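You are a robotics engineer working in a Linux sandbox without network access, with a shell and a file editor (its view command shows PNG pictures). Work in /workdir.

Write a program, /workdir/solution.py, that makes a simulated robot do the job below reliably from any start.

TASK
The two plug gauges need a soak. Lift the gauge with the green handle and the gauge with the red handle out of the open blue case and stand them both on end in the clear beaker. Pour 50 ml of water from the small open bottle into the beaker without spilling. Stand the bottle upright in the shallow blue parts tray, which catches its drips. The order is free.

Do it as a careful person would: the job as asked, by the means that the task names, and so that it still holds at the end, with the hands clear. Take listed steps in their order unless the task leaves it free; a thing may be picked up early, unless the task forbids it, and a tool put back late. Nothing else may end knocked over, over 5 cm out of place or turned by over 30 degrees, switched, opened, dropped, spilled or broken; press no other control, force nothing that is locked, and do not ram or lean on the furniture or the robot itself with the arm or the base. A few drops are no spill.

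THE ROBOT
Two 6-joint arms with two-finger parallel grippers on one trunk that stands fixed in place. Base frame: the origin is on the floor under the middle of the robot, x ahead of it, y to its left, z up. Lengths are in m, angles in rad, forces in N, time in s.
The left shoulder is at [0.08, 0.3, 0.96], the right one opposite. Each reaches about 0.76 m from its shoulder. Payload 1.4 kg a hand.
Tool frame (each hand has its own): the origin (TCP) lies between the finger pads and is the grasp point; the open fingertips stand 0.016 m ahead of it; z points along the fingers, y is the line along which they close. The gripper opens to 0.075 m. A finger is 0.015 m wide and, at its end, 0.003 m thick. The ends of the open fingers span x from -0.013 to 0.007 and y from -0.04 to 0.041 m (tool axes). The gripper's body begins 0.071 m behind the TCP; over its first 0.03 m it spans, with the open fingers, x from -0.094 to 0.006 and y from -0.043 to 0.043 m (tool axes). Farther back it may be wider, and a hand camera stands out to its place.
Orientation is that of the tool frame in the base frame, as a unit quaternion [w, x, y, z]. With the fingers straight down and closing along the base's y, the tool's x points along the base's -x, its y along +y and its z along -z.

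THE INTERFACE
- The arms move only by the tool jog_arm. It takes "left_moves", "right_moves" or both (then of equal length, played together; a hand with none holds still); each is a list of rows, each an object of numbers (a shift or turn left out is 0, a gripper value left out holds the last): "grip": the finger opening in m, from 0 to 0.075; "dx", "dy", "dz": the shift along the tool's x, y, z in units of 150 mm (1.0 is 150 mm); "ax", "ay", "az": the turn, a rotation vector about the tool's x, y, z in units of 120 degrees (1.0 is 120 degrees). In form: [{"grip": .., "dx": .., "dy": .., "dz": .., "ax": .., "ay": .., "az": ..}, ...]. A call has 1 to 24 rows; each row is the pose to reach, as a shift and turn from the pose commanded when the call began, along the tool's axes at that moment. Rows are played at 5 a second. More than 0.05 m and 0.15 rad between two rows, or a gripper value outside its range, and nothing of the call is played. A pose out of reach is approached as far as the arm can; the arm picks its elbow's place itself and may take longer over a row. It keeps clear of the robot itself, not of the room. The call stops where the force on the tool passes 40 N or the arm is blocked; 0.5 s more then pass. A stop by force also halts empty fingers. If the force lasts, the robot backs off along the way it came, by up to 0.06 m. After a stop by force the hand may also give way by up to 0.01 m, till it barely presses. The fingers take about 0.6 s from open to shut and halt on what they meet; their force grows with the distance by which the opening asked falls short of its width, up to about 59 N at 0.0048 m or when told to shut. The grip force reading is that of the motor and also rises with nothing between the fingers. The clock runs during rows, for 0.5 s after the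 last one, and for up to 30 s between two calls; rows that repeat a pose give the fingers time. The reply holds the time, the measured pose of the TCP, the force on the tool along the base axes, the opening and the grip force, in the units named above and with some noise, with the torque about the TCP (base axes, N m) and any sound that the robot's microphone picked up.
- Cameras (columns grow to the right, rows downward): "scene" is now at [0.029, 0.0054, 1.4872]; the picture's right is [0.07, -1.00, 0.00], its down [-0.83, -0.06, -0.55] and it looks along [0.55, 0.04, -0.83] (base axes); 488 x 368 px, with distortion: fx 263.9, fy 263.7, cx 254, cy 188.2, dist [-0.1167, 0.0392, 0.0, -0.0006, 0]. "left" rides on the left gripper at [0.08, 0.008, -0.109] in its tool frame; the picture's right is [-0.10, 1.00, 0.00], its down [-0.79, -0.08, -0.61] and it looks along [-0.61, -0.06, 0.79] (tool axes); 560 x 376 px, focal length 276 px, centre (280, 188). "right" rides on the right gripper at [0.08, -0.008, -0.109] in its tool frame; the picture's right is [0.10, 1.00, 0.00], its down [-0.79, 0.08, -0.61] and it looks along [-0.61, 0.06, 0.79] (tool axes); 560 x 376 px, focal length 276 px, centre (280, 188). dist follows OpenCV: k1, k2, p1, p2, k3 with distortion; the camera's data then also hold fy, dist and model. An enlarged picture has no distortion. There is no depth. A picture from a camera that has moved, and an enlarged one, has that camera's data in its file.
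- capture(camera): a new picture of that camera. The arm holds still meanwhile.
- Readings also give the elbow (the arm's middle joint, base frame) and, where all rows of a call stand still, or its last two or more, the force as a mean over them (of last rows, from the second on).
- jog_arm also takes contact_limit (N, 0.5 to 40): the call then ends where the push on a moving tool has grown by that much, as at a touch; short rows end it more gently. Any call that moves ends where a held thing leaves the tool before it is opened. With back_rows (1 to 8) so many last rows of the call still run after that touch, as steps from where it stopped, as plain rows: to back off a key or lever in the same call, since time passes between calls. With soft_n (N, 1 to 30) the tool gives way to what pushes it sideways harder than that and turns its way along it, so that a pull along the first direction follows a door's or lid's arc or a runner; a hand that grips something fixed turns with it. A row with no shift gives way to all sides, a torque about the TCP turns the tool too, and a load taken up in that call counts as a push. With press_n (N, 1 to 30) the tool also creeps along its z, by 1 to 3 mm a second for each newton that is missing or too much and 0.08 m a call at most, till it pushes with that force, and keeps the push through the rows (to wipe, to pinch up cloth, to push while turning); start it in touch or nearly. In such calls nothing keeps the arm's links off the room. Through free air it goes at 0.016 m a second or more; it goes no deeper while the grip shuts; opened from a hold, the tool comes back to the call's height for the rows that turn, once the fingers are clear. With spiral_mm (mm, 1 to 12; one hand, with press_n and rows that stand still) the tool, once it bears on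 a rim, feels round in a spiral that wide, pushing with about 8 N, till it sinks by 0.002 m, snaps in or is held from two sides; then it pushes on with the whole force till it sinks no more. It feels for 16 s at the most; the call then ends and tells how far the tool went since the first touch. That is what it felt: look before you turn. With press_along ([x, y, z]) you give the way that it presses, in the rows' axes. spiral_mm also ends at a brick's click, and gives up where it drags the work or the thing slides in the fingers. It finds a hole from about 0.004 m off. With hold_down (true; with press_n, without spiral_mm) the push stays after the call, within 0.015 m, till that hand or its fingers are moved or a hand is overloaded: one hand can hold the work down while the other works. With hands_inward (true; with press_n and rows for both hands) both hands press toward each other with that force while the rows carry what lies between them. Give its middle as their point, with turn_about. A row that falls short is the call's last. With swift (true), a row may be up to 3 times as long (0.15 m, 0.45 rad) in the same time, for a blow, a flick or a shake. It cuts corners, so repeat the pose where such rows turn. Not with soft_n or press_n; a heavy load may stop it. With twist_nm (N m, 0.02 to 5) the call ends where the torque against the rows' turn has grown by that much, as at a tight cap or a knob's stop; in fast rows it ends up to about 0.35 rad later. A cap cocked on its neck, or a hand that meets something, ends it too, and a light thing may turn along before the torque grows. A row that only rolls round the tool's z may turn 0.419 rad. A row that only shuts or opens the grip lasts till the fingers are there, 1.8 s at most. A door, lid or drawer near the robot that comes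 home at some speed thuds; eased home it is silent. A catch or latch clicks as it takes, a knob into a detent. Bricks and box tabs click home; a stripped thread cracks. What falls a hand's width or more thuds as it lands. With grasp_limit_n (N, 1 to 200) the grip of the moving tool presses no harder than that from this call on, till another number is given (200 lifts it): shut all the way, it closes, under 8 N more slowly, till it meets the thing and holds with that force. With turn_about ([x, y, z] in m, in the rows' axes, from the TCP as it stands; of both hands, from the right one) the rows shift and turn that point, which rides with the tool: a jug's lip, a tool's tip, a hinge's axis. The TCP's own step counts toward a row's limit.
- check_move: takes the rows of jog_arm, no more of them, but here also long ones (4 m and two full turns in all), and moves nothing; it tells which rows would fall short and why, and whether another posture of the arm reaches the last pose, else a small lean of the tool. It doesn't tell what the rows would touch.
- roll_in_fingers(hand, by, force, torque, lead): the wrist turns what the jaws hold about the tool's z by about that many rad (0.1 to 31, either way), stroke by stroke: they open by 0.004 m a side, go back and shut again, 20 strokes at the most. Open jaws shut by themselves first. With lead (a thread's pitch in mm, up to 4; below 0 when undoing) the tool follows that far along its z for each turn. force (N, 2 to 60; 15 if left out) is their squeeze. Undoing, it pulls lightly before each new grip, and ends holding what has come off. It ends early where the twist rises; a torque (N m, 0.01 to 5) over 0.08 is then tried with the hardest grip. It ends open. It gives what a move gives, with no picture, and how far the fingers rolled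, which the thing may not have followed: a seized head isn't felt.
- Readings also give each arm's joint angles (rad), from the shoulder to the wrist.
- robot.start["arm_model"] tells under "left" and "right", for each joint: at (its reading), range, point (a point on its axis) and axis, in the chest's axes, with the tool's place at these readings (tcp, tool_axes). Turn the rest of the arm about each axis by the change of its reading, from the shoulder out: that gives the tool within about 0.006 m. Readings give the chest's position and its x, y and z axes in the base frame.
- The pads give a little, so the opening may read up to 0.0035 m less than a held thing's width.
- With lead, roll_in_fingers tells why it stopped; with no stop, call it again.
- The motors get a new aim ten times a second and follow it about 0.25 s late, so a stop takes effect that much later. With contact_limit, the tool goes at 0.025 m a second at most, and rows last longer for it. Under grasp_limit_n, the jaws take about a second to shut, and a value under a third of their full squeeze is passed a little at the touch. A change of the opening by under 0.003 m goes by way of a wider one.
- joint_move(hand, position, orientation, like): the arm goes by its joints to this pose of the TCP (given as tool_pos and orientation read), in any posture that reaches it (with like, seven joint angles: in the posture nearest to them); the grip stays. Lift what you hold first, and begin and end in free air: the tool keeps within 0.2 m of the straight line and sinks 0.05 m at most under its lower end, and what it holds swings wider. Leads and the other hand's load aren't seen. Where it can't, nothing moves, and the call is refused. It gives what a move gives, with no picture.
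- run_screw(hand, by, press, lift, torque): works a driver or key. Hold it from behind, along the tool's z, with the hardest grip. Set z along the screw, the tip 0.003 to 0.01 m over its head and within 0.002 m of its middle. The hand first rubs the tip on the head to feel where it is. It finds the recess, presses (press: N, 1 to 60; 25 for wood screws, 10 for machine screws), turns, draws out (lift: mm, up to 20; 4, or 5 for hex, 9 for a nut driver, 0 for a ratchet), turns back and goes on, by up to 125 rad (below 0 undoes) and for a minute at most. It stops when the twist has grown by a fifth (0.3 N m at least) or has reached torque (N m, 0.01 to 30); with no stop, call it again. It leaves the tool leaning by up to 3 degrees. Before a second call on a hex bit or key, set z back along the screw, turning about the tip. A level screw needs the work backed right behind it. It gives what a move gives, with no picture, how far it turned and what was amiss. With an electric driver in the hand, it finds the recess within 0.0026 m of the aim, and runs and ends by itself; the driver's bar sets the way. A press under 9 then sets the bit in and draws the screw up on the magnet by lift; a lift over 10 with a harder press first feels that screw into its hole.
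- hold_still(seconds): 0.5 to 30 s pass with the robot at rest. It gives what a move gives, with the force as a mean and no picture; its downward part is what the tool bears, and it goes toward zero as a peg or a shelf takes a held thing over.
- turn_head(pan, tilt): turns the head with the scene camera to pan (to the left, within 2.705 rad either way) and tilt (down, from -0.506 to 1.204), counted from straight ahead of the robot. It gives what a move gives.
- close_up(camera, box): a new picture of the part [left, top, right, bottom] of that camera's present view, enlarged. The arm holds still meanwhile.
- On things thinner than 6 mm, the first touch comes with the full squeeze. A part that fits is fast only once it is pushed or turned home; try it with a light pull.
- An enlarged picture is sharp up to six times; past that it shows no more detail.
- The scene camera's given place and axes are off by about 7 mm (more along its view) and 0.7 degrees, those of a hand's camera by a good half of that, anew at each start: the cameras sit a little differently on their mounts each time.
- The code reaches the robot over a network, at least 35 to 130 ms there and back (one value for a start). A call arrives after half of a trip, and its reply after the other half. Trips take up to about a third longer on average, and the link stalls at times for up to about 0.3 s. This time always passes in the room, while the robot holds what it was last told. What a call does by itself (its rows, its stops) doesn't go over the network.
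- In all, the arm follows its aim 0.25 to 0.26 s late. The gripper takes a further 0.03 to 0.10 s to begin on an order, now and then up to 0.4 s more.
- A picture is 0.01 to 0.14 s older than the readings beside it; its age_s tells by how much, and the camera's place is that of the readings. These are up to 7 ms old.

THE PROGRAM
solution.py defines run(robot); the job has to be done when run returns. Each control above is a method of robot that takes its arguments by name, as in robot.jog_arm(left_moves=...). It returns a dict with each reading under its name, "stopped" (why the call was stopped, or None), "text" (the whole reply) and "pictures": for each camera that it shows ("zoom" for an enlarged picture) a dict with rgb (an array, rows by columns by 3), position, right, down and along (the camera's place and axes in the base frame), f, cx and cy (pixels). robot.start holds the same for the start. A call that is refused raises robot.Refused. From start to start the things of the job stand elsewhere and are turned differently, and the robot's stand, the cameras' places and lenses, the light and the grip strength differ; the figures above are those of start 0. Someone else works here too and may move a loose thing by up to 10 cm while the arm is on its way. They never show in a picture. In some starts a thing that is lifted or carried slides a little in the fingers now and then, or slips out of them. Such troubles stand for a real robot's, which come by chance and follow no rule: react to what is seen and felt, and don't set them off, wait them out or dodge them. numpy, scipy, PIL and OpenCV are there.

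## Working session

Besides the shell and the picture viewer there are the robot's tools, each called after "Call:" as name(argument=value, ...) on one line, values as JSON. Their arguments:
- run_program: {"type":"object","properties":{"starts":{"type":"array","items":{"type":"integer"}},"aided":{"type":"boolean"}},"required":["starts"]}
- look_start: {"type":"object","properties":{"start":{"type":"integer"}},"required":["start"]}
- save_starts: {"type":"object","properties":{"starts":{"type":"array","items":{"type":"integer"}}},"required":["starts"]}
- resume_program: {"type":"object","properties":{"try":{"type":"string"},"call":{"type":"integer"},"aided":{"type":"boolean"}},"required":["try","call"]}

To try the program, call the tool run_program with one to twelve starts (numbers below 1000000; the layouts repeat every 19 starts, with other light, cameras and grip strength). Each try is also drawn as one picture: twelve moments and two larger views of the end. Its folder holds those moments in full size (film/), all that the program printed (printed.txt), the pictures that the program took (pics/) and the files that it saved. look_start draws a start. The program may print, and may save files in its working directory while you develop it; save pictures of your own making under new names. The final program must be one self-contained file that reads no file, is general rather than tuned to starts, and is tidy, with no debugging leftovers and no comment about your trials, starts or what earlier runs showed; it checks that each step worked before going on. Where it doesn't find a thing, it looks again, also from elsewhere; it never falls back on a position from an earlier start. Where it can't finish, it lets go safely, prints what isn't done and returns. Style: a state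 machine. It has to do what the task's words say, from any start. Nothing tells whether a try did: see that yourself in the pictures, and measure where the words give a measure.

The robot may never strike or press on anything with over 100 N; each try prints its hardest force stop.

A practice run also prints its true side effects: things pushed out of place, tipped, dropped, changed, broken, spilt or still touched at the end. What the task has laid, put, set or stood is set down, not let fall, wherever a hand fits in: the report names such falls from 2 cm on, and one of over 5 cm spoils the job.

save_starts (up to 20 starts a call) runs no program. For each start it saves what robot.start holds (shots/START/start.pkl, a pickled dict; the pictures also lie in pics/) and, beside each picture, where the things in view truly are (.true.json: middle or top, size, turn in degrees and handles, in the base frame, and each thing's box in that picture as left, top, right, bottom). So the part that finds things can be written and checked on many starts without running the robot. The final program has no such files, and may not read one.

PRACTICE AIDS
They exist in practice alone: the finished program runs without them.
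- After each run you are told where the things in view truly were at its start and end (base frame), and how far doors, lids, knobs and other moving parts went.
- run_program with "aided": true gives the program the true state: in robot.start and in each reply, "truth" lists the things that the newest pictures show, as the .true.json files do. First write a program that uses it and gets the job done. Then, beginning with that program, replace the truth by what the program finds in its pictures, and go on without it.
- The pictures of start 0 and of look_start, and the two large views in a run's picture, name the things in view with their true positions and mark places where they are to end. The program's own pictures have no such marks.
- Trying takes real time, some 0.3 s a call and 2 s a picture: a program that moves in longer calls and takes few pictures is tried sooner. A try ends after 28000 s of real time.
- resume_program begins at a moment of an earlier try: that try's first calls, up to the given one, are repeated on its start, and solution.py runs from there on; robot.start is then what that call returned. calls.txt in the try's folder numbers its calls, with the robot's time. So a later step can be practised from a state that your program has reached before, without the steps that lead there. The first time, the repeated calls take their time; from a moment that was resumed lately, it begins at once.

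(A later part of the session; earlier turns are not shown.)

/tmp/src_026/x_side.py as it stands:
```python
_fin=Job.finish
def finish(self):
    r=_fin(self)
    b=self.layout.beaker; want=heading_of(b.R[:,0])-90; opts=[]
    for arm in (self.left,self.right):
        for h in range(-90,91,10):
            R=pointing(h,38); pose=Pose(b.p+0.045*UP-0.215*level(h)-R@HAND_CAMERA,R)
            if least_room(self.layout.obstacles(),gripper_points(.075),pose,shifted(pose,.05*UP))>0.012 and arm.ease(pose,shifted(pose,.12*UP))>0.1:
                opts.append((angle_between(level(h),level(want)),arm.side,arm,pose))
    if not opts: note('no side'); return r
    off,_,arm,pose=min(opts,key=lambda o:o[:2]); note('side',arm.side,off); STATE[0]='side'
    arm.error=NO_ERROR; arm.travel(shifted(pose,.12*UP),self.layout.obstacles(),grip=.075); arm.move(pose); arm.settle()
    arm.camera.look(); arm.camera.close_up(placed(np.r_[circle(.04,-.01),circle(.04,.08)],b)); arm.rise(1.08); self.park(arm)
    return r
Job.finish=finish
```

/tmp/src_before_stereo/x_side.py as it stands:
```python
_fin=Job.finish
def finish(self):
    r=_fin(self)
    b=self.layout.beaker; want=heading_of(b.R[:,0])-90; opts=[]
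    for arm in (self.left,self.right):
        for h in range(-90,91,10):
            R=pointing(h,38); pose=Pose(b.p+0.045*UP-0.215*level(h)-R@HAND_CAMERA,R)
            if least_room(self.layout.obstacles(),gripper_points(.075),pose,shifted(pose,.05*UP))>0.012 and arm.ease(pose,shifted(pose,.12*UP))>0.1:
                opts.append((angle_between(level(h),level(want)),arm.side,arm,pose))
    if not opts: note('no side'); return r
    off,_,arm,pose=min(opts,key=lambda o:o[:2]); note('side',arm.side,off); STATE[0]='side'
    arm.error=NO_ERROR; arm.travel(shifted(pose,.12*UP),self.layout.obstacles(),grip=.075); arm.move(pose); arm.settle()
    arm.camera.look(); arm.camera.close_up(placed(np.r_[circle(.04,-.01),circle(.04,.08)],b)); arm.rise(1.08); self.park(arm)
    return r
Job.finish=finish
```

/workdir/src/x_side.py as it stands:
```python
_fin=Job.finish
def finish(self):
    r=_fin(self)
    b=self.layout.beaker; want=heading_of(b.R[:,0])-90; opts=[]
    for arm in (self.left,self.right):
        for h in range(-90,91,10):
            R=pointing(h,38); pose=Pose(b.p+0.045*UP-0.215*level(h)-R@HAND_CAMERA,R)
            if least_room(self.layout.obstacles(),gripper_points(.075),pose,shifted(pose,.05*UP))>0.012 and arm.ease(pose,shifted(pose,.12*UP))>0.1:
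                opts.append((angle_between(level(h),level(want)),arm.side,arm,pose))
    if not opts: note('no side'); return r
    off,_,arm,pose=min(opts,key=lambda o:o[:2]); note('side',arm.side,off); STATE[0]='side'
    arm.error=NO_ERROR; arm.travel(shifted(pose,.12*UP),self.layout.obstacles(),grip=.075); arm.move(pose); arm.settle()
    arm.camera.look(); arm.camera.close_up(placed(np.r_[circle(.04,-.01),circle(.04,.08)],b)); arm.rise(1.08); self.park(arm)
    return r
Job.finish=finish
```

```bash
cd /workdir && cat src/p4_plan.py
```

```text
# ------------------------------------------------------------------------------------------------------------- plans

BOTTLE = np.concatenate([circle(radius, z, 12) for radius, z in
                         [(BOTTLE_RADIUS, z) for z in np.linspace(0, 0.1, 9)] + [(0.019, 0.112), (0.014, 0.123), (0.012, 0.14)]])
GAUGE = np.array([(x, y, z) for x in np.linspace(0, GAUGE_LENGTH, 11) - HANDLE_LENGTH / 2
                  for y, z, _ in circle(HANDLE_RADIUS if x < HANDLE_LENGTH / 2 else STEEL_RADIUS, 0, 6)])
CARRY_Z, GAUGE_CARRY_Z, HOVER, GRIP_HEIGHT = BENCH_Z + 0.125, BENCH_Z + 0.072, 0.035, 0.083
BOTTLE_GAP, SEARCH_GAP, PICK_GAP, RELEASE_GAP = 0.047, 0.045, 0.029, 0.019
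LEAST_BOTTLE_GAP, LEAST_GAP = 0.043, 0.008  # below these the fingers are off the bottle's body, and empty
DROPS = (0.009, 0.013, 0.016, 0.019)  # heights over the floor at which a gauge may be let go, if the fingers need room


class Layout:
    """Where the things stand on the bench; None for one that is not there."""

    def __init__(self):
        self.case = self.tray = self.bottle = self.beaker = None

    def obstacles(self, *without):
        found = Obstacles()
        if "bench" not in without:
            found.add_box(standing((1.3, 0), z=BENCH_Z - 0.1), (2, 3, 0.2))
        edge = max([CONTROLS_Y] + [pose.p[1] + 0.08 for pose in vars(self).values() if pose is not None])
        found.add_box(standing((1.3, edge + 0.5)), (2, 1, 0.22))
        if self.case is not None:
            found.add_box(composed(self.case, CASE_LID), LID_SIZE)
            for middle, size in CASE_WALLS:
                found.add_box(composed(self.case, Pose(np.array(middle), np.eye(3))), size)
        if self.tray is not None and "tray" not in without:
            found.add_box(shifted(self.tray, TRAY_SIZE[2] / 2 * UP), TRAY_SIZE)
        if self.bottle is not None and "bottle" not in without:
            found.add_cylinder(self.bottle.p, BOTTLE_RADIUS, BOTTLE_HEIGHT)
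        if self.beaker is not None and "beaker" not in without:
            found.add_cylinder(self.beaker.p, BEAKER_RADIUS + 0.002, BEAKER_HEIGHT)
        return found

    def marks(self):
        """For each thing, points round a part that shows it well, and by how many pixels it may shift unheeded."""
        parts = {"case": (corners(CASE_SIZE, CASE_BOX), 3), "tray": (TRAY, 2), "beaker": (circle(0.032), 0),
                 "bottle": (np.r_[circle(0.028, 0.045), circle(0.028, 0.095)], 2)}
        return {name: (placed(parts[name][0], pose), parts[name][1]) for name, pose in vars(self).items() if pose is not None}

    def bottle_in_tray(self):
        room = np.array(TRAY_SIZE[:2]) / 2 - BOTTLE_RADIUS
        return self.bottle is not None and (np.abs(relative(self.bottle.p, self.tray)[:2]) < room).all()

    def support_z(self, point):
        """The height of what a thing at this place lies on."""
        for thing, size, floor in ((self.case, CASE_SIZE, CASE_FLOOR), (self.tray, TRAY_SIZE, TRAY_FLOOR)):
            if thing is not None and (np.abs(relative(point, thing)[:2]) < np.array(size[:2]) / 2).all():
                return BENCH_Z + floor
        return BENCH_Z


def least_room(obstacles, body, *poses):
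    return obstacles.clearance(np.concatenate([placed(body, pose) for pose in poses]))


def best_reachable(arm, options, worth=0.01):
    """The best plan of options (score, poses, plan), where ample reach is `worth` so much; None if none is in reach."""
    best, best_score = None, -math.inf
    for score, poses, plan in sorted(options, key=lambda option: -option[0]):
        if score <= best_score:
            break
        ease = arm.ease(*poses)
        if ease > 0.05 and score - worth * (1 - ease) > best_score:
            best, best_score = plan, score - worth * (1 - ease)
    return best


def sight_room(eye, target, points):
    """How far a body stays from a line of sight; negative if it is in the way."""
    across = (points - eye) @ turn_between(UP, target - eye)[:, :2]
    return -cv2.pointPolygonTest(cv2.convexHull(1000 * across.astype(np.float32)), (0, 0), True) / 1000


def plan_bottle_grip(arm, layout):
    """Poses to see the bottle from above, to see it from close by, and to grip it."""
    obstacles, body, options = layout.obstacles("bottle"), gripper_points(WIDE_OPEN), []
    for pitch, swing in itertools.product((20, 24, 28, 33, 38), range(-70, 71, 10)):
        heading = arm.bearing(layout.bottle.p) + swing
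        R, back = pointing(heading, pitch), -level(heading)
        grip = Pose(layout.bottle.p + GRIP_HEIGHT * UP - 0.002 * R[:, 2], R)
        near = shifted(grip, 0.06 * back + 0.012 * UP)
        high = Pose(grip.p + 0.11 * back + 0.12 * UP, pointing(heading, pitch + 22))
        room = least_room(obstacles, body, near, shifted(grip, 0.03 * back), grip)
        if room > 0.004:
            score = min(room, 0.022) - 1e-4 * abs(swing) - 9e-4 * pitch
            options.append((score, (high, near, grip, shifted(grip, 0.14 * UP)), (high, near, grip)))
    return best_reachable(arm, options)


def upright_axes(axis, heading):
    """Tool axes along a heading in which a direction of the tool frame points up."""
    R = pointing(heading, 30)
    return turn_between(R @ axis, UP) @ R


def bottle_at(held, foot, heading):
    R = upright_axes(held.R[:, 2], heading)
    return Pose(foot - R @ held.p, R)


def plan_bottle_stand(arm, layout, held, place, eye):
    """The heading to set the bottle down with, so that the hand hides little of the place."""
    obstacles, body, options = layout.obstacles(), gripper_points(WIDE_OPEN), []
    for heading in arm.bearing(place) + np.arange(-70, 71, 10):
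        down = bottle_at(held, place, heading)
        high, away = shifted(down, (CARRY_Z - place[2]) * UP), shifted(down, 0.02 * UP - 0.055 * level(heading))
        room = least_room(obstacles, body, down, away)
        if room > 0.002:
            score = min(room, 0.02) + 0.1 * min(sight_room(eye, place, placed(body, high)), 0.06) - 2e-5 * abs(heading + 20)
            options.append((score, (high, down, away), heading))
    return best_reachable(arm, options)


class PourPath:
    """Tool poses that tip the bottle toward a heading while its lip comes over the beaker."""

    TILTS = np.array([0, 20, 40, 55, 70, 80, 90, 105])
    BACKS = np.array([0.09, 0.066, 0.04, 0.02, 0.006, 0.006, 0.006, 0.006])

    def __init__(self, held, beaker, toward, skew):
        self.held, self.beaker, self.toward, self.skew = held, beaker, toward, skew
        self.body = np.r_[gripper_points(BOTTLE_GAP), placed(BOTTLE, held)]
        self.lifts = []
        for tilt in self.TILTS:
            points = placed(self.body, self.at(tilt, 0)) - beaker.p
            over = np.hypot(*points[:, :2].T) < BEAKER_RADIUS + (0.014 if tilt > 55 else 0.028)
            clear = BEAKER_HEIGHT - points[over, 2].min(initial=1) + (0.012 if tilt > 55 else 0.025)
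            self.lifts.append(max(clear, (CARRY_Z - BENCH_Z + BOTTLE_HEIGHT - BEAKER_HEIGHT) * (1 - tilt / 90)))

    def at(self, tilt, lift=None):
        lift = np.interp(tilt, self.TILTS, self.lifts) if lift is None else lift
        upright, way = upright_axes(self.held.R[:, 2], self.toward + self.skew), level(self.toward)
        lip = placed(BOTTLE_HEIGHT * UP, self.held) + MOUTH_RADIUS * way @ upright
        R = turn_about(level(self.toward + 90), tilt) @ upright
        return Pose(self.beaker.p + (BEAKER_HEIGHT + lift) * UP - np.interp(tilt, self.TILTS, self.BACKS) * way - R @ lip, R)

    def holding(self, held):
        return PourPath(held, self.beaker, self.toward, self.skew)

    def stream_room(self):
        """How far the fingers stay from the falling water."""
        pose = self.at(90)
        lip = placed(BOTTLE_HEIGHT * UP, composed(pose, self.held)) - MOUTH_RADIUS * UP
        points = placed(gripper_points(BOTTLE_GAP), pose)
        below = points[points[:, 2] < lip[2] + 0.002]
        return min((sight_room(top, top - UP, below) for top in (lip, lip + 0.02 * level(self.toward)) if len(below)), default=1)

    def between(self, first, last):
        return [self.at(tilt) for tilt in np.linspace(first, last, 2 + int(abs(last - first) / 4))[1:]]


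def plan_pour(arm, layout, held, eye):
    """A way to pour that keeps clear of things and lets the head camera see the beaker's foot."""
    obstacles, options = layout.obstacles("beaker"), []
    for toward, skew in itertools.product(range(-150, -69, 5), (30, 38, 45, 53, 60, 70)):
        path = PourPath(held, layout.beaker, toward, skew)
        poses = [path.at(tilt) for tilt in (0, 20, 40, 55, 80, 97)]
        room, q = least_room(obstacles, path.body, *poses), arm.kinematics.solve(path.at(90))
        if room > 0.01 and q is not None:
            parts = arm.limbs(q) + [placed(path.body, pose) for pose in poses[-2:]]
            sight = min(sight_room(eye, layout.beaker.p + 0.025 * level(0), part) for part in parts)
            score = min(room, 0.03) + 2 * min(sight, 0.015) + 3 * min(path.stream_room(), 0.02)
            options.append((score - 0.3 * np.interp(90, path.TILTS, path.lifts), poses, path))
    return best_reachable(arm, options, 0.025)


# How a lying gauge is gripped: at which place along it, and with which arguments of `over_gauge`.
Style = namedtuple("Style", "place slant lean side")
# The way in: the height from which the hand has its last look, and the gap with which it then goes down.
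Pick = namedtuple("Pick", "style hover gap")


def over_gauge(heading, slant, lean, side):
    """Tool axes for a lying gauge: the fingers slant toward its steel end, and side 1 has the camera at that end."""
    along = level(heading)
    R = pointing(heading, 90 - slant) @ turn_about(UP, 180 * (side > 0))
    return turn_about(along, lean) @ R


def gauge_grip(layout, gauge, style):
    """The pose in which the fingertips rest on the support beside a lying gauge."""
    place, slant, lean, side = style
    R = over_gauge(heading_of(gauge.R[:, 0]), slant, lean, side)
    point = placed([place, 0, 0], gauge)
    return Pose(standing(point, z=layout.support_z(point)).p - R @ [FINGER[0, 1], 0, FINGER[0, 0]], R)


def end_styles(slant):
    return [Style(0.0025 - HANDLE_LENGTH / 2, slant, lean, 1) for lean in (0, -8, 8, -15, 15)]


MIDDLE_STYLES = [Style(*s) for s in itertools.product((0.005, 0.02, -0.012), (0, -12, 12), (0, -8, 8, -16, 16, -24, 24), (1, -1))]


def plan_pick(arm, layout, gauge, styles, neighbour=None, least=0.004):
    """The best way to a lying gauge that leaves the fingers `least` room from the things and the gauge beside it."""
    obstacles, options = layout.obstacles("bench"), []
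    if neighbour is not None:
        obstacles.add_box(Pose(placed(GAUGE.mean(axis=0), neighbour), neighbour.R), np.ptp(GAUGE, axis=0))
    bodies = {gap: gripper_points(gap, 9) for gap in (PICK_GAP, 0.023, 0.019, SEARCH_GAP)}
    open_body = bodies.pop(SEARCH_GAP)
    for style in styles:
        grip = gauge_grip(layout, gauge, style)
        hover = HOVER + 0.018 * (least_room(obstacles, open_body, shifted(grip, HOVER * UP)) < 0.006)
        above = least_room(obstacles, open_body, shifted(grip, hover * UP))
        for gap, body in bodies.items():
            room = min(above, least_room(obstacles, body, grip, shifted(grip, 0.02 * UP)))
            score = 0.7 * min(room, gap / 2 - HANDLE_RADIUS) + 0.3 * min(room, 0.012) + 4 * min(room, 0.001)
            score -= 2e-4 * abs(style.lean) + 7e-5 * abs(style.slant) + 0.1 * (hover - min(style.place, 0))
            if room > least:
                options.append((score, (shifted(grip, hover * UP), grip), Pick(style, hover, gap)))
            if room > 0.008:
                break
    return best_reachable(arm, options)


def plan_turning_places(arm, layout, view, slant):
    """Poses on plain, free bench in which a gauge can be gripped by the end of its handle.

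    The best come first: midway between the bench's edges, and far enough from the lid for the hand to turn.
    """
    shade = view.shade(1.0)
    rough = np.hypot(*np.gradient(shade))
    light = np.median(view.sample(shade, circle(0.06) + layout.beaker.p))
    obstacles, spots, places = layout.obstacles("bench"), [], []
    for x, y in itertools.product(np.arange(0.36, 0.65, 0.02), np.arange(-0.48, 0.0, 0.02)):
        patch = np.concatenate([circle(radius, BENCH_Z, 24) for radius in (0.01, 0.025, 0.04, 0.055)]) + [x, y, 0]
        plain = np.sort(view.sample(rough, patch))[-4] < 0.07 and view.sample(shade, patch).min() > light - 0.7
        if plain and view.shows(patch).all() and obstacles.clearance(patch + 0.01 * UP) > 0.02:
            spots.append((x, y))
    for x, y in spots:
        cramped = max(0.15 - obstacles.clearance(np.array([[x, y, BENCH_Z + 0.14]])), 0)
        cost = abs(x - np.median(spots, axis=0)[0]) + 0.4 * abs(y + 0.28) + 3 * cramped
        places += [(cost + 1e-3 * heading, standing((x, y), heading, BENCH_Z + 0.007)) for heading in (70, 85, 100)]
    for _, gauge in sorted(places, key=lambda place: place[0]):
        if plan_pick(arm, layout, gauge, end_styles(slant)[:1]):
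            yield gauge


def plan_gauge_lay(arm, layout, view, held, next_slant):
    """The tool pose that lays the held gauge on the best turning place within reach."""
    slant, side = math.degrees(math.asin(held.R[2, 0])), held.R[0, 0]
    obstacles, body = layout.obstacles("bench"), gripper_points(PICK_GAP)
    for place in plan_turning_places(arm, layout, view, next_slant):
        options = []
        for lean in (0, -8, 8, -16):
            R = over_gauge(heading_of(place.R[:, 0]), slant, lean, side)
            down = Pose(place.p - R @ held.p, R)
            poses = Pose(standing(down.p, z=GAUGE_CARRY_Z).p, R), down
            if least_room(obstacles, body, *poses) > 0.03:
                options.append((-5e-4 * abs(lean), poses, down))
        down = best_reachable(arm, options)
        if down is not None:
            return down
    return None


def plan_above(arm, layout, pose):
    """A reachable pose higher up from which the arm can go straight to a pose."""
    obstacles, body, options = layout.obstacles(), gripper_points(SEARCH_GAP), []
    for lift, tip in itertools.product((0.1, 0.07, 0.04), (0, 10, 20, 30)):
        high = Pose(pose.p + lift * UP, turn_about(level(arm.bearing(pose.p) - 90), tip) @ pose.R)
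        if least_room(obstacles, body, high) > 0.015:
            options.append((lift - 0.002 * tip, (high, pose), high))
    return best_reachable(arm, options) or pose


def room_in_beaker(points):
    """The least distance from the wall, for sets of points that are meant to be in or over the beaker."""
    inside = BEAKER_BORE - np.hypot(points[..., 0], points[..., 1])
    return np.maximum(inside, 0.8 * (points[..., 2] - BEAKER_HEIGHT)).min(axis=-1)


def room_from_gauge(gauge, points):
    x, y, z = np.moveaxis(relative(points, gauge), -1, 0)
    across = np.hypot(y, z) - np.where(x < HANDLE_LENGTH / 2, HANDLE_RADIUS, STEEL_RADIUS)
    return depth_out(np.stack([across, -HANDLE_LENGTH / 2 - x], axis=-1)).min(axis=-1)


def foot_at(held, place, R):
    """The tool pose that brings the held gauge's steel end to a place."""
    return Pose(place - R @ placed(GAUGE_FOOT, held), R)


def plan_watch(arm, layout, eye, tried):
    """A pose, away from those tried, from which a free hand sees the beaker's mouth and does not hide it from the head."""
    mouth, obstacles, body, options = layout.beaker.p + BEAKER_HEIGHT * UP, layout.obstacles(), gripper_points(WIDE_OPEN), []
    for swing, pitch, steeper in itertools.product(range(40, 81, 8), (18, 24, 31), (16, 24, 32)):
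        heading = heading_of(mouth - eye) - swing
        camera, R = mouth - 0.37 * pointing(heading, pitch)[:, 2], pointing(heading, pitch + steeper)
        pose = Pose(camera - R @ HAND_CAMERA, R)
        q = arm.kinematics.solve(pose)
        if q is not None and least_room(obstacles, body, pose) > 0.04:
            sights = [sight_room(eye, mouth + 0.04 * UP, part) for part in (*arm.limbs(q), placed(body, pose))]
            sights.append(0.03 + sight_room(camera, mouth, placed(BOTTLE, layout.bottle)))
            score = min(*sights, 0.055) + 1e-3 * min(swing, 66) + 5e-4 * pitch + 4e-4 * steeper
            options.append((score - 0.012 * sum(np.linalg.norm(pose.p - place) < 0.035 for place in tried), [pose], pose))
    return best_reachable(arm, options)


# Tool poses with the gauge over the beaker, with its steel inside, and on the rest of its way down.
Stand = namedtuple("Stand", "score high middle way_down")


def plan_gauge_stand(arm, layout, held, standing_gauges, eye, reserve):
    """How to lower the held gauge upright into the beaker, in the head's sight and with reach in reserve.

    The first gauge goes to the far side, which leaves room for the second.
    """
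    beaker, obstacles, body, options = layout.beaker.p, layout.obstacles("beaker"), gripper_points(RELEASE_GAP), []
    inner = np.r_[body[(body[:, 2] > -0.04) & (body[:, 0] > -0.012)], placed(GAUGE, held)] - placed(GAUGE_FOOT, held)
    spots = np.array(list(itertools.product(np.arange(-0.014, 0.021, 0.002), np.arange(-0.015, 0.016, 0.003), DROPS)))
    bearing, palm = arm.bearing(beaker), body[(body[:, 2] < -0.045) & (body[:, 0] < 0.01)]
    for swing, lean in itertools.product((0, 12, 25, 40), (0, 3, -3, -6, -10)):
        heading = max(bearing - 10, heading_of(beaker - eye) + 30) + swing
        R, flatter, half_flatter = (turn_about(level(heading + 90), lean - less) @ upright_axes(-held.R[:, 0], heading)
                                    for less in (0, 12, 5))
        feet = spots @ turn_about(UP, heading).T + BEAKER_FLOOR * UP
        points = feet[:, None] + np.r_[inner @ R.T, circle(STEEL_RADIUS, -0.008, 6)]
        room = np.min([room_in_beaker(points), *(room_from_gauge(other, beaker + points) for other in standing_gauges)], axis=0)
        scores = np.interp(room, (-0.03, 0.004, 0.0075, 0.03), (-0.06, 0.008, 0.0115, 0.014))
        scores -= np.interp(spots[:, 2], DROPS, (0, 0.001, 0.003, 0.0065)) + np.interp(abs(lean), (0, 3, 10), (0, 0.0015, 0.009))
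        scores -= 0 if standing_gauges else 0.5 * np.hypot(spots[:, 0] - 0.016, spots[:, 1])
        best = np.argmax(scores)
        spot = beaker + feet[best]
        down = foot_at(held, spot, R)
        around = least_room(obstacles, body, down)
        if room[best] < 0.001 or around < 0.004:
            continue
        way_down = [shifted(down, height * UP) for height in (0.024, 0.012, 0)]
        for cost, over, within in ((0, R, R), (0.0002, flatter, R), (0.0005, flatter, half_flatter)):
            high, middle = (foot_at(held, standing(spot, z=BENCH_Z + BEAKER_HEIGHT + height).p, axes)
                            for height, axes in ((0.028, over), (-0.022, within)))
            sight = sight_room(eye, placed(GAUGE_JOINT, composed(middle, held)), placed(palm, middle))
            score = scores[best] + 0.4 * min(around, 0.016) - 2e-5 * abs(swing - 12) - cost
            score += np.interp(sight, (-0.01, 0, 0.006), (-0.012, -0.0015, 0))
            score += 0.0015 * (abs(heading - heading_of(arm.goal.R[:, 2])) < 5)
            reached = [shifted(pose, reserve * level(bearing)) for pose in (way_down[0], middle, high)]
            options.append((score, reached, Stand(score, high, middle, way_down)))
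    return best_reachable(arm, options, 0.003)


def plan_slant(arm, layout, standing_gauges, eye):
    """The slant of the fingers to a gauge with which it is best stood in the beaker."""
    def score(slant):
        gauge = standing((0, 0), z=BENCH_Z + 0.007)
        held = seen_from(gauge_grip(Layout(), gauge, end_styles(slant)[0]), gauge)
        plan = plan_gauge_stand(arm, layout, held, standing_gauges, eye, 0.012)
        return -1 if plan is None else plan.score
    return max((22, 26, 30, 34), key=score)
```

```bash
cd /workdir && sed -n 1,330p src/p5_job.py
```

```text
# ----------------------------------------------------------------------------------------------------------- the job

WANTED_ML, ML_TOLERANCE, ML_PER_DEGREE = 50, 4, 7
AIM_ML = WANTED_ML - 1  # a little water runs after the last reading
GAUGE_COLOURS = ("red", "green")
HEAD_POSES = [(0.15, 0.9), (-0.2, 0.8), (0.45, 1.0)]
BEAKER_HULL = np.r_[circle(0.05, -0.015), circle(0.05, 0.11)]
BOTTLE_HULL = corners((0.11, 0.11, 0.14)) + 0.07 * UP
OVER_BEAKER = np.r_[circle(0.04, 0.07), circle(0.04, 0.19)]
ROUND_MOUTH = np.r_[circle(0.06, 0.05), circle(0.06, 0.14)]
GAUGE_HULL = corners((0.16, 0.12, 0.02))
MOST_SETBACKS = 9

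# A first look at the beaker in one place, against which later water levels are read.
Reference = namedtuple("Reference", "rim ring ml")


class Job:
    """The state machine. Each state is a method that returns the next state; a Setback leads to `recover`."""

    def __init__(self, robot):
        self.link = Link(robot)
        self.left, self.right = Arm(self.link, "left"), Arm(self.link, "right")
        self.head, self.head_pose = Camera(self.link, "scene"), None
        self.layout, self.bare_view, self.alarms = Layout(), None, {}
        self.task, self.setbacks = "look round", Counter()
        self.ml, self.reference, self.dry_tilt, self.path = 0.0, None, 73, None
        self.held_bottle = self.bottle_home = None
        self.held_gauge = self.colour = self.gauge = self.neighbour = self.slant = None
        self.standing, self.feet, self.bare_close_ups = {}, {}, []
        self.error_at_beaker, self.stand, self.way_out, self.watch_places = NO_ERROR, None, [], []

    @property
    def eye(self):
        return self.head.wide.pose.p

    def run(self):
        state = self.get_ready
        while state is not None:
            try:
                state = state()
            except Setback as setback:
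                print(f"Setback in '{self.task}': {setback}")
                self.setbacks[self.task] += 1
                state = self.recover if self.setbacks["look round"] < MOST_SETBACKS else self.finish

    # States that look round and choose.

    def get_ready(self):
        """Lift the hands, and learn from the fingertips how each hand's camera sits."""
        for arm, y in ((self.left, 0.3), (self.right, -0.3)):
            way = [Pose(np.array([x, y, z]), pointing(0, 75)) for x, z in ((0.27, 1.0), (0.33, 1.06))]
            arm.move(*way[int(arm.pose.p[2] > 1):], grip=0.06)
            for _ in range(2):
                gaps, views = [], []
                for gap in (0.06, 0.02):
                    arm.set_gap(gap)
                    gaps.append(arm.gap)
                    views.append(arm.camera.look())
                seen = fit_fingertips(views, gaps, arm.pose)
                if seen is not None and np.linalg.norm(seen.p - arm.pose.p) < 0.015:
                    arm.camera.misfit -= relative(seen.p, arm.pose)
                    break
                arm.move(shifted(arm.goal, [0.04, -0.2 * y, 0.01]))
        return self.survey

    def survey(self):
        """With the hands out of the way, find the things and look into the beaker."""
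        self.task, found = "look round", Layout()
        self.park(self.left, self.right)
        for camera, view in self.views():
            lacking = self.find_things(camera, view, found)
            if not lacking:
                break
        if lacking:
            raise Setback("not found: " + ", ".join(lacking))
        self.layout = found
        self.park(self.left, self.right)
        self.inspect_beaker()
        self.setbacks["look round"] = 0
        return self.choose

    def choose(self):
        """Take up the first part of the job that is still to do."""
        todo = [task for task in self.unfinished() if self.setbacks[task] < MOST_SETBACKS]
        if not todo:
            return self.finish
        self.task = todo[0]
        if "gauge" not in self.task:
            if self.held_bottle is None:
                return self.grip_bottle
            return self.tip_bottle if self.task == "pour" else self.stand_bottle
        if self.held_bottle is not None:
            return self.put_bottle_back
        if self.held_gauge is not None:
            by_end = abs(placed([-HANDLE_LENGTH / 2, 0, 0], self.held_gauge)[0]) < 0.014
            return self.post_watch if by_end and self.colour in self.task else self.lay_gauge
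        self.colour = next(colour for colour in GAUGE_COLOURS if colour in self.task)
        return self.seek_gauge

    def recover(self):
        """After a setback, stop any pouring, see what the hands still hold and look round afresh."""
        self.task = "look round"
        if self.path is not None:
            self.right_bottle()
        self.leave_beaker()
        self.link.wait(0.5)
        if self.left.gap < LEAST_GAP:
            self.held_bottle = None
        if self.right.gap < LEAST_GAP:
            self.held_gauge = None
        if self.held_bottle is not None and self.left.gap < LEAST_BOTTLE_GAP:
            return self.put_bottle_back
        return self.survey

    def finish(self):
        """Set down what is still held, clear the hands and tell how things stand."""
        self.task = "let go"
        steps = [(self.held_bottle is not None, self.put_bottle_back), (self.held_gauge is not None, self.lay_gauge),
                 (True, lambda: self.let_go(self.left)), (True, lambda: self.let_go(self.right))]
        for needed, step in steps:
            try:
                if needed:
                    step()
            except Setback as setback:
                print(f"Setback in '{self.task}': {setback}")
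        undone = self.unfinished()
        print(f"{self.ml:.0f} ml are in the beaker.", f"Not done: {', '.join(undone)}." if undone else "The job is done.")

    # States of the bottle.

    def grip_bottle(self):
        arm = self.left
        arm.error = NO_ERROR
        plan = plan_bottle_grip(arm, self.layout)
        if plan is None:
            raise Setback("no way to the bottle is clear")
        high, near, grip = plan
        arm.travel(high, self.layout.obstacles(), grip=WIDE_OPEN)
        self.glance()
        if fit_near_bottle(arm.camera.look(), self.layout.bottle, 0.05) is None:
            raise Setback("the bottle is not where it was")
        bottle, way = self.layout.bottle, np.zeros(3)
        for _ in range(3):
            arm.move(shifted(near, way))
            arm.settle()
            bottle = fit_near_bottle(arm.camera.look(), bottle, 0.04)
            if bottle is None:
                raise Setback("the bottle is not where it was")
            last, way = way, placed(GRIP_HEIGHT * UP, bottle) - placed(GRIP_HEIGHT * UP, self.layout.bottle)
            if np.linalg.norm(way - last) < 0.008:
                break
        arm.move(shifted(grip, way), step=0.012)
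        arm.squeeze(35)
        if not LEAST_BOTTLE_GAP < arm.gap < 0.052:
            arm.set_gap(WIDE_OPEN)
            raise Setback("the fingers missed the bottle")
        self.held_bottle, self.bottle_home = seen_from(grip, self.layout.bottle), standing(self.layout.bottle.p + way).p
        self.layout.bottle = None
        arm.move(shifted(arm.goal, 0.04 * UP), step=0.012)
        self.check_bottle()
        self.lift_bottle()
        return self.choose

    def tip_bottle(self):
        """Bring the bottle's lip over the beaker, tipped nearly as far as where water comes."""
        arm = self.left
        path = plan_pour(arm, self.layout, self.held_bottle, self.eye)
        if path is None:
            raise Setback("no way to pour is clear")
        arm.move(path.at(0))
        self.glance()
        self.check_bottle()
        self.path = path.holding(self.held_bottle)
        arm.move(*self.path.between(0, 55), swing=0.07)
        arm.settle()
        if self.ml < 5:
            guess = spot_near_beaker(arm.camera.look(), self.layout.beaker, FOOT_RING, 0.008, 11)
            fit = fit_near_foot(arm.camera.close_up(placed(circle(0.045), guess)), guess)
            self.correct_left(fit)
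        self.check_bottle()
        self.path = path.holding(self.held_bottle)
        arm.move(*self.path.between(55, self.dry_tilt), swing=0.04)
        arm.settle()
        self.glance()
        return self.pour

    def pour(self):
        """Tip the bottle farther little by little, and read the level each time the water has come to rest."""
        hull, tilt = placed(BEAKER_HULL, self.layout.beaker), self.dry_tilt
        start_ml, start_ring = self.ml, self.ring_place(self.head.close_up(hull))
        while self.ml < AIM_ML - 1.5:
            if tilt > 103:
                raise Setback("no more water comes")
            if self.check_bottle():
                self.path = self.path.holding(self.held_bottle)
            tilt += float(np.clip(0.75 * (AIM_ML - self.ml) / ML_PER_DEGREE, 0.3, 2))
            self.dry_tilt = max(tilt - 6, self.dry_tilt)
            self.left.move(self.path.at(tilt))
            readings = []
            for pause in (2.5, 1.5, 0.5, 0.5, 0.5, 0.5):
                self.link.wait(pause)
                view = self.head.close_up(hull)
                readings.append(start_ml + self.ml_between(view, start_ring, self.ring_place(view)))
                self.ml = float(np.median(readings[-4:]))
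                if self.ml < 2 or len(readings) > 2 and (max(readings) < 28 or min(readings) > WANTED_ML):
                    break
        return self.right_bottle

    def right_bottle(self):
        """Tip the bottle back the way it came."""
        path, self.path = self.path, None
        tilt = angle_between(self.left.goal.R @ path.held.R[:, 2], UP)
        self.left.move(*path.between(tilt, 0), swing=0.07)
        return self.survey

    def stand_bottle(self):
        self.carry_bottle(self.layout.tray.p + TRAY_FLOOR * UP)
        self.release_bottle(0.05)
        return self.survey

    def put_bottle_back(self):
        """Set the bottle down where it was taken from, for instance because it has slid to its neck."""
        arm = self.left
        self.sight_bottle(np.arange(0, 0.061, 0.012))
        if flat_distance(composed(arm.pose, self.held_bottle).p, self.bottle_home) > 0.02:
            self.carry_bottle(self.bottle_home)
        self.release_bottle(CARRY_Z - BENCH_Z + 0.04)
        return self.survey

    # States of the gauges.

    def seek_gauge(self):
        for camera, view in self.views():
            self.gauge = self.find_lying_gauge(camera, view, self.colour)
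            if self.gauge is not None:
                others = [colour for colour in GAUGE_COLOURS if colour != self.colour and colour not in self.standing]
                self.neighbour = self.find_lying_gauge(camera, view, others[0]) if others else None
                self.slant = plan_slant(self.right, self.layout, self.standing.values(), self.eye)
                return self.grip_gauge
        raise Setback(f"the {self.colour} gauge is not to be seen")

    def grip_gauge(self):
        """Grip the lying gauge by the end of its handle, or else by its middle to lay it down where that can be done."""
        arm, gauge = self.right, self.gauge
        arm.error = NO_ERROR
        at_end = plan_pick(arm, self.layout, gauge, end_styles(self.slant), self.neighbour)
        pick = at_end or plan_pick(arm, self.layout, gauge, MIDDLE_STYLES, self.neighbour, -0.003)
        if pick is None:
            raise Setback("no way to the gauge is clear")
        style, height, gap = pick
        hover = shifted(gauge_grip(self.layout, gauge, style), height * UP)
        if flat_distance(arm.pose.p, hover.p) > 0.1:
            arm.travel(plan_above(arm, self.layout, hover), self.layout.obstacles(), grip=SEARCH_GAP)
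            self.glance()
            arm.move(hover)
        else:
            arm.travel(hover, self.layout.obstacles(), grip=SEARCH_GAP)
        for _ in range(3):
            arm.settle()
            seen = fit_near_gauge(arm.camera.look(), self.colour, gauge, 0.04)
            if seen is None or angle_between(seen.R[:, 0], self.gauge.R[:, 0]) > 25:
                raise Setback("the gauge is not where it was")
            gauge = standing(seen.p, heading_of(seen.R[:, 0]), gauge.p[2])
            grip = gauge_grip(self.layout, gauge, style)
            arm.move(shifted(grip, height * UP))
            last, hover = hover, arm.goal
            if np.linalg.norm(hover.p - last.p) < 0.007:
                break
        arm.set_gap(gap)
        arm.move(shifted(grip, 0.012 * UP), step=0.012)
        if not arm.lower_till_touch(0.04):
            raise Setback("the fingertips met nothing")
        arm.squeeze(45)
        if not 0.0105 < arm.gap < 0.0165:
            arm.set_gap(gap)
            raise Setback("the fingers missed the gauge's handle")
        lying = standing(gauge.p, heading_of(gauge.R[:, 0]), self.layout.support_z(gauge.p) + 0.007)
        self.held_gauge = seen_from(grip, Pose(lying.p, lying.R @ turn_about([1, 0, 0], 90 + style.lean)))
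        self.held_gauge.p[1] = 0
        self.feet[self.colour] = np.zeros(3)
        arm.move(hover, step=0.012)
        self.check_gauge()
        return self.post_watch if at_end else self.lay_gauge

    def lay_gauge(self):
        """Lay the held gauge on free bench, turned so that the end of its handle can be gripped."""
        arm = self.right
        arm.error = NO_ERROR
        down = plan_gauge_lay(arm, self.layout, self.bare_view, self.held_gauge, self.slant)
        if down is None:
            raise Setback("no free place to lay the gauge down")
        self.take_gauge_to(Pose(standing(down.p, z=GAUGE_CARRY_Z).p, down.R))
        self.check_gauge()
        self.glance()
        arm.move(shifted(down, 0.015 * UP))
        if not arm.lower_till_touch(0.04):
            raise Setback("the gauge met nothing")
        arm.move(shifted(arm.goal, 0.003 * UP))
        lying = composed(arm.pose, self.held_gauge)
        arm.set_gap(PICK_GAP)
        self.held_gauge, self.gauge = None, standing(lying.p, heading_of(lying.R[:, 0]), BENCH_Z + HANDLE_FLATS / 2)
        arm.move(shifted(down, HOVER * UP), step=0.012)
        return self.grip_gauge if self.colour in self.task else self.survey

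    def post_watch(self):
        """Set the left hand's camera to watch the beaker's mouth: with the head, it will see the gauge in depth."""
        arm, beaker = self.left, self.layout.beaker
        arm.error = NO_ERROR
        pose = plan_watch(arm, self.layout, self.eye, self.watch_places)
        if pose is None:
            raise Setback("no place to watch the beaker from")
        self.watch_places.append(pose.p)
        arm.travel(pose, self.layout.obstacles(), grip=WIDE_OPEN)
        arm.settle(0.005)
        self.glance()
        arm.camera.look()
        guess = spot_near_beaker(arm.camera.close_up(placed(ROUND_MOUTH, beaker)), beaker, RIM, 0.001, 8)
        self.correct_left(fit_near_rim(arm.camera.close_up(placed(circle(0.05, RIM[2]), guess)), guess))
        arm.camera.look()
        self.bare_close_ups = self.views_over_beaker()
        return self.carry_gauge

    def carry_gauge(self):
        arm = self.right
        arm.error = self.error_at_beaker
        plan = self.plan_stand(0.004)
        if plan is None:
```

```bash
cd /workdir && sed -n 331,600p src/p5_job.py; tools/build.sh dev src/x_side.py
```

```text
            return self.grip_anew
        self.take_gauge_to(plan.high, turn_first=True)
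        return self.aim_gauge

    def aim_gauge(self):
        """Bring the gauge exactly over its spot in the beaker."""
        arm = self.right
        for attempt in range(5):
            self.check_gauge()
            self.sight_gauge(0.015 if attempt else 0.04)
            self.stand = self.plan_stand(0.002)
            if self.stand is None:
                return self.grip_anew
            high, pose = self.stand.high, arm.pose
            if flat_distance(high.p, pose.p) < 0.005 and angle_between(high.R[:, 2], pose.R[:, 2]) < 4:
                self.error_at_beaker = arm.error
                return self.stand_gauge
            arm.creep(shifted(high, 0.005 * UP), high)
        raise Setback("the gauge does not come to rest over its spot")

    def stand_gauge(self):
        """Lower the gauge to the beaker's floor, with another look on the way, and let it go."""
        arm, (_, high, middle, (*above, down)) = self.right, self.stand
        self.way_out = [above[0], middle, high]
        arm.creep(Pose((high.p + middle.p) / 2, middle.R), middle)
        if self.sight_gauge(0.012) > 0.007:
            raise Setback("the gauge is not where it should be")
        arm.creep(*above, down)
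        self.feel_gauge()
        if arm.pose.p[2] - down.p[2] > 0.007:
            raise Setback("the gauge did not go down into the beaker")
        self.feet[self.colour] = placed(GAUGE_FOOT, composed(arm.pose, self.held_gauge)) - self.layout.beaker.p
        arm.set_gap(RELEASE_GAP)
        self.held_gauge, self.watch_places = None, []
        self.link.wait(0.5)
        self.leave_beaker()
        return self.survey

    def grip_anew(self):
        print("The gauge sits badly in the fingers; it is laid down to be gripped anew.")
        self.setbacks[self.task] += 1
        return self.lay_gauge if self.setbacks[self.task] < MOST_SETBACKS else self.survey

    def plan_stand(self, reserve):
        return plan_gauge_stand(self.right, self.layout, self.held_gauge, self.standing.values(), self.eye, reserve)

    # Looking.

    def unfinished(self):
        tasks = ["pour"] if self.ml < WANTED_ML - ML_TOLERANCE else []
        if not self.layout.bottle_in_tray():
            tasks.append("stand the bottle")
        return tasks + [f"stand the {colour} gauge" for colour in GAUGE_COLOURS if colour not in self.standing]

    def views(self):
        """Ever more pictures of the bench: from the head, its parts enlarged, with the head turned, from free hands."""
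        for pan, tilt in HEAD_POSES:
            if self.head_pose != (pan, tilt):
                self.link.call("turn_head", pan=pan, tilt=tilt)
                self.head_pose, self.reference = (pan, tilt), None
            self.bare_view = self.head.look()
            yield self.head, self.head.wide
            for y in (0.3, 0.0, -0.28) if (pan, tilt) == HEAD_POSES[0] else ():
                yield self.head, self.head.close_up(corners((0.36, 0.4, 0.1), standing((0.5, y))))
        for arm, held, y in ((self.left, self.held_bottle, 0.2), (self.right, self.held_gauge, -0.2)):
            if held is None:
                place = np.array([0.28, y, 1.03])
                arm.travel(Pose(place, pointing(arm.bearing(place), 85)), self.layout.obstacles())
                yield arm.camera, arm.camera.look()
                self.park(arm)

    def find_things(self, camera, view, found):
        """Add what a view shows to a layout. Returns the names of the things that it still lacks."""
        def closer(guesses, hull, fit, least):
            fits = []
            for guess in guesses[:4]:
                fits.append(fit(camera.close_up(placed(hull, guess)), guess))
                if fits[-1].share > least + 0.2:
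                    break
            return best_of(fits, least)

        found.case = found.case or find_case(view)
        found.tray = found.tray or found.case and find_tray(view, found.case)
        found.beaker = found.beaker or closer(spot_beakers(view), BEAKER_HULL, fit_rim, 0.48)
        if self.held_bottle is None:
            found.bottle = found.bottle or closer(spot_bottles(view), BOTTLE_HULL, fit_standing_bottle, 0.33)
        return [name for name, pose in vars(found).items() if pose is None and not (name == "bottle" and self.held_bottle)]

    def find_lying_gauge(self, camera, view, colour):
        for guess in spot_gauges(view, colour):
            if flat_distance(guess.p, self.layout.beaker.p) > 0.045:
                close, z = camera.close_up(placed(GAUGE_HULL, guess)), self.layout.support_z(guess.p) + HANDLE_FLATS / 2
                found = best_of((fit_lying_gauge(close, colour, standing(pose.p, heading_of(pose.R[:, 0]), z))
                                 for pose in spot_gauges(close, colour)), 0.45)
                if found is not None:
                    return steel_first(close, found)
        return None

    def glance(self):
        """Make sure that none of the things in sight has been moved. An alarm that proved false is not raised again."""
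        view, bodies = self.head.look(), []
        for arm in (self.left, self.right):
            bodies += [*arm.limbs(arm.q), placed(gripper_points(arm.gap), arm.pose)]
        if self.held_bottle is not None:
            bodies.append(placed(BOTTLE, composed(self.left.pose, self.held_bottle)))
        if self.held_gauge is not None:
            bodies.append(placed(GAUGE, composed(self.right.pose, self.held_gauge)))
        hidden = ndimage.binary_dilation(view.mask(*bodies), iterations=4)
        for name, (points, play) in self.layout.marks().items():
            place = points.mean(axis=0)
            false_before = flat_distance(self.alarms.get((self.task, name), UP), place) < 0.003
            if not false_before and likeness(self.bare_view, view, view.mask(points), hidden, play) < 0.55:
                self.alarms[self.task, name] = place
                raise Setback(f"the {name} has been moved")

    def inspect_beaker(self):
        """See which gauges stand in the beaker, and read the water level as long as the pouring is not over."""
        beaker = self.layout.beaker
        view = self.head.close_up(placed(BEAKER_HULL, beaker))
        poses = {colour: find_standing_gauge(view, colour, beaker, foot) for colour, foot in self.feet.items()}
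        self.standing = {colour: pose for colour, pose in poses.items() if pose is not None}
        if self.standing or self.held_bottle is None and "pour" not in self.unfinished():
            return
        if self.reference is None or flat_distance(self.reference.rim.p, beaker.p) > 0.004:
            rim = refit_rim(view, beaker).pose
            self.reference = Reference(rim, self.ring_place(view) - rim.p, self.ml)
        else:
            ring = self.ring_place(view) - refit_rim(view, self.reference.rim).pose.p
            ml = self.reference.ml + self.ml_between(view, self.reference.ring, ring)
            self.ml = ml if ml > ML_TOLERANCE else 0.0

    def ring_place(self, view):
        """Where the beaker's foot ring seems to lie; water shifts it."""
        beaker = self.layout.beaker
        fit = fit_foot_ring(view, shifted(beaker, self.ml * refraction(view, beaker)))
        if fit.share < 0.2 or flat_distance(fit.pose.p, beaker.p) > 0.01:
            raise Setback("the beaker's foot does not show where it was")
        return fit.pose.p

    def ml_between(self, view, ring_before, ring):
        step = refraction(view, self.layout.beaker)
        return float((ring - ring_before) @ step / (step @ step))

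    def correct_left(self, fit):
        """Correct the left arm's readings by where its camera sees the beaker."""
        arm, before = self.left, self.left.error
        arm.learn_error(fit.pose.p, fit.pose.R[:, 2], self.layout.beaker.p, UP)
        if fit.share < 0.35 or np.linalg.norm(arm.error.p - before.p) > 0.045:
            arm.error = before
            raise Setback("the hand's camera does not see the beaker where it was")

    def views_over_beaker(self):
        return [camera.close_up(placed(OVER_BEAKER, self.layout.beaker)) for camera in (self.head, self.left.camera)]

    def sight_gauge(self, within):
        """Correct the right arm's readings by where the head and the left hand see its gauge. Returns by how far."""
        self.glance()
        views, gauge = self.views_over_beaker(), composed(self.right.pose, self.held_gauge)
        fits = [spot_held_gauge(bare, view, self.colour, gauge, within) for bare, view in zip(self.bare_close_ups, views)]
        joint, way, discord = cross_sights(views, [fit.pose for fit in fits])
        if min(fit.share for fit in fits) < 0.3 or discord > 0.006 or angle_between(way, gauge.R[:, 0]) > 12:
            raise Setback("the cameras do not both see the gauge over the beaker")
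        self.right.learn_error(placed(GAUGE_JOINT, gauge), gauge.R[:, 0], joint, way)
        return np.linalg.norm(joint - placed(GAUGE_JOINT, gauge))

    def sight_bottle(self, slides=(0, 0.012)):
        """See how the bottle sits in the fingers, given how far down it may have slid. Returns whether it has slid."""
        arm, before = self.left, self.held_bottle
        fit = fit_held_bottle(arm.camera.look(), composed(arm.pose, before), slides)
        seen = seen_from(arm.pose, fit.pose)
        if fit.share < 0.35 or np.linalg.norm(seen.p - before.p) < 0.0035:
            return False
        self.held_bottle = seen
        return True

    def check_bottle(self):
        """Make sure that the fingers still hold the bottle's body. Returns whether it has slid."""
        if self.left.gap < LEAST_BOTTLE_GAP:
            raise Setback("the bottle slipped in the fingers")
        return self.sight_bottle()

    def feel_gauge(self):
        if self.right.gap < LEAST_GAP:
            raise Setback("the gauge slipped out of the fingers")

    def check_gauge(self):
        """Make sure that the gauge is still held, and see how it sits in the fingers."""
        arm = self.right
        self.feel_gauge()
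        fit = fit_held_gauge(arm.camera.look(), self.colour, composed(arm.pose, self.held_gauge))
        if fit.share > 0.35:
            self.held_gauge = seen_from(arm.pose, fit.pose)

    # Moves that several states share.

    def park(self, *arms):
        """Take hands out of the head camera's way, with what they hold."""
        for arm in arms:
            side = 1 if arm is self.left else -1
            goal = Pose(np.array([0.2, 0.48 * side, 1.03]), pointing(52 * side, 65))
            if arm is self.left and self.held_bottle is not None:
                self.lift_bottle()
                arm.move(bottle_at(self.held_bottle, np.array([0.44, 0.36, CARRY_Z]), 0))
            elif arm is self.right and self.held_gauge is not None:
                if arm.goal.p[1] > -0.37:
                    arm.error = NO_ERROR
                    self.take_gauge_to(Pose(np.array([0.5, -0.4, 1.0]), pointing(-12, 50)))
            elif np.linalg.norm(arm.goal.p - goal.p) > 0.03:
                arm.rise(BENCH_Z + (0.18 if arm is self.left else 0.13))
                arm.error = NO_ERROR
                arm.travel(goal, self.layout.obstacles())

    def take_gauge_to(self, pose, turn_first=False):
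        """Carry the held gauge low over the middle of the bench, where it stays within reach if it slips."""
        self.right.rise(GAUGE_CARRY_Z)
        self.right.travel(pose, self.layout.obstacles(), placed(GAUGE, self.held_gauge), turn_first=turn_first)

    def leave_beaker(self):
        """Take the right hand up out of the beaker, if it is in there."""
        way, self.way_out = [pose for pose in self.way_out if pose.p[2] > self.right.goal.p[2] + 0.004], []
        self.right.move(*way, step=0.008)

    def lift_bottle(self):
        """Bring the held bottle upright and up to where it clears everything."""
        arm = self.left
        bottle = composed(arm.goal, self.held_bottle)
        if bottle.p[2] < CARRY_Z - 0.01 or angle_between(bottle.R[:, 2], UP) > 5:
            arm.move(bottle_at(self.held_bottle, standing(bottle.p, z=CARRY_Z).p, heading_of(arm.goal.R[:, 2])))
            arm.settle(0.005)

    def carry_bottle(self, place):
        """Bring the held bottle to just over a place."""
        arm = self.left
        heading = plan_bottle_stand(arm, self.layout, self.held_bottle, place, self.eye)
        if heading is None:
            raise Setback("no way to set the bottle down is clear")
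        self.lift_bottle()
        for height in (CARRY_Z - place[2], 0.035):
            arm.move(bottle_at(self.held_bottle, place + height * UP, heading), step=0.02)
            arm.settle(0.004)
            self.sight_bottle(np.arange(0, 0.061, 0.012))
            self.glance()
        arm.move(bottle_at(self.held_bottle, place + 0.012 * UP, heading), step=0.01)

    def release_bottle(self, depth):
        """Feel down till the bottle stands, let it go and draw the hand back."""
        arm = self.left
        if not arm.lower_till_touch(depth):
            raise Setback("the bottle met nothing")
        self.glance()
        arm.set_gap(WIDE_OPEN)
        self.held_bottle, self.layout.bottle = None, standing(composed(arm.pose, self.held_bottle).p)
        arm.move(shifted(arm.goal, 0.02 * UP - 0.055 * level(heading_of(arm.goal.R[:, 2]))), step=0.012)

    def let_go(self, arm):
        """Park a hand; a thing that it still holds is first lowered onto whatever is below."""
        if arm is self.left and self.held_bottle is not None or arm is self.right and self.held_gauge is not None:
            self.park(arm)
            arm.lower_till_touch(0.25, step=0.005)
            arm.set_gap(WIDE_OPEN)
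            if arm is self.left:
                self.held_bottle = None
            else:
                self.held_gauge = None
            arm.move(shifted(arm.goal, 0.03 * UP - 0.06 * arm.goal.R[:, 2]), step=0.012)
        self.park(arm)


def run(robot):
    Job(robot).run()
2021 solution.py
```

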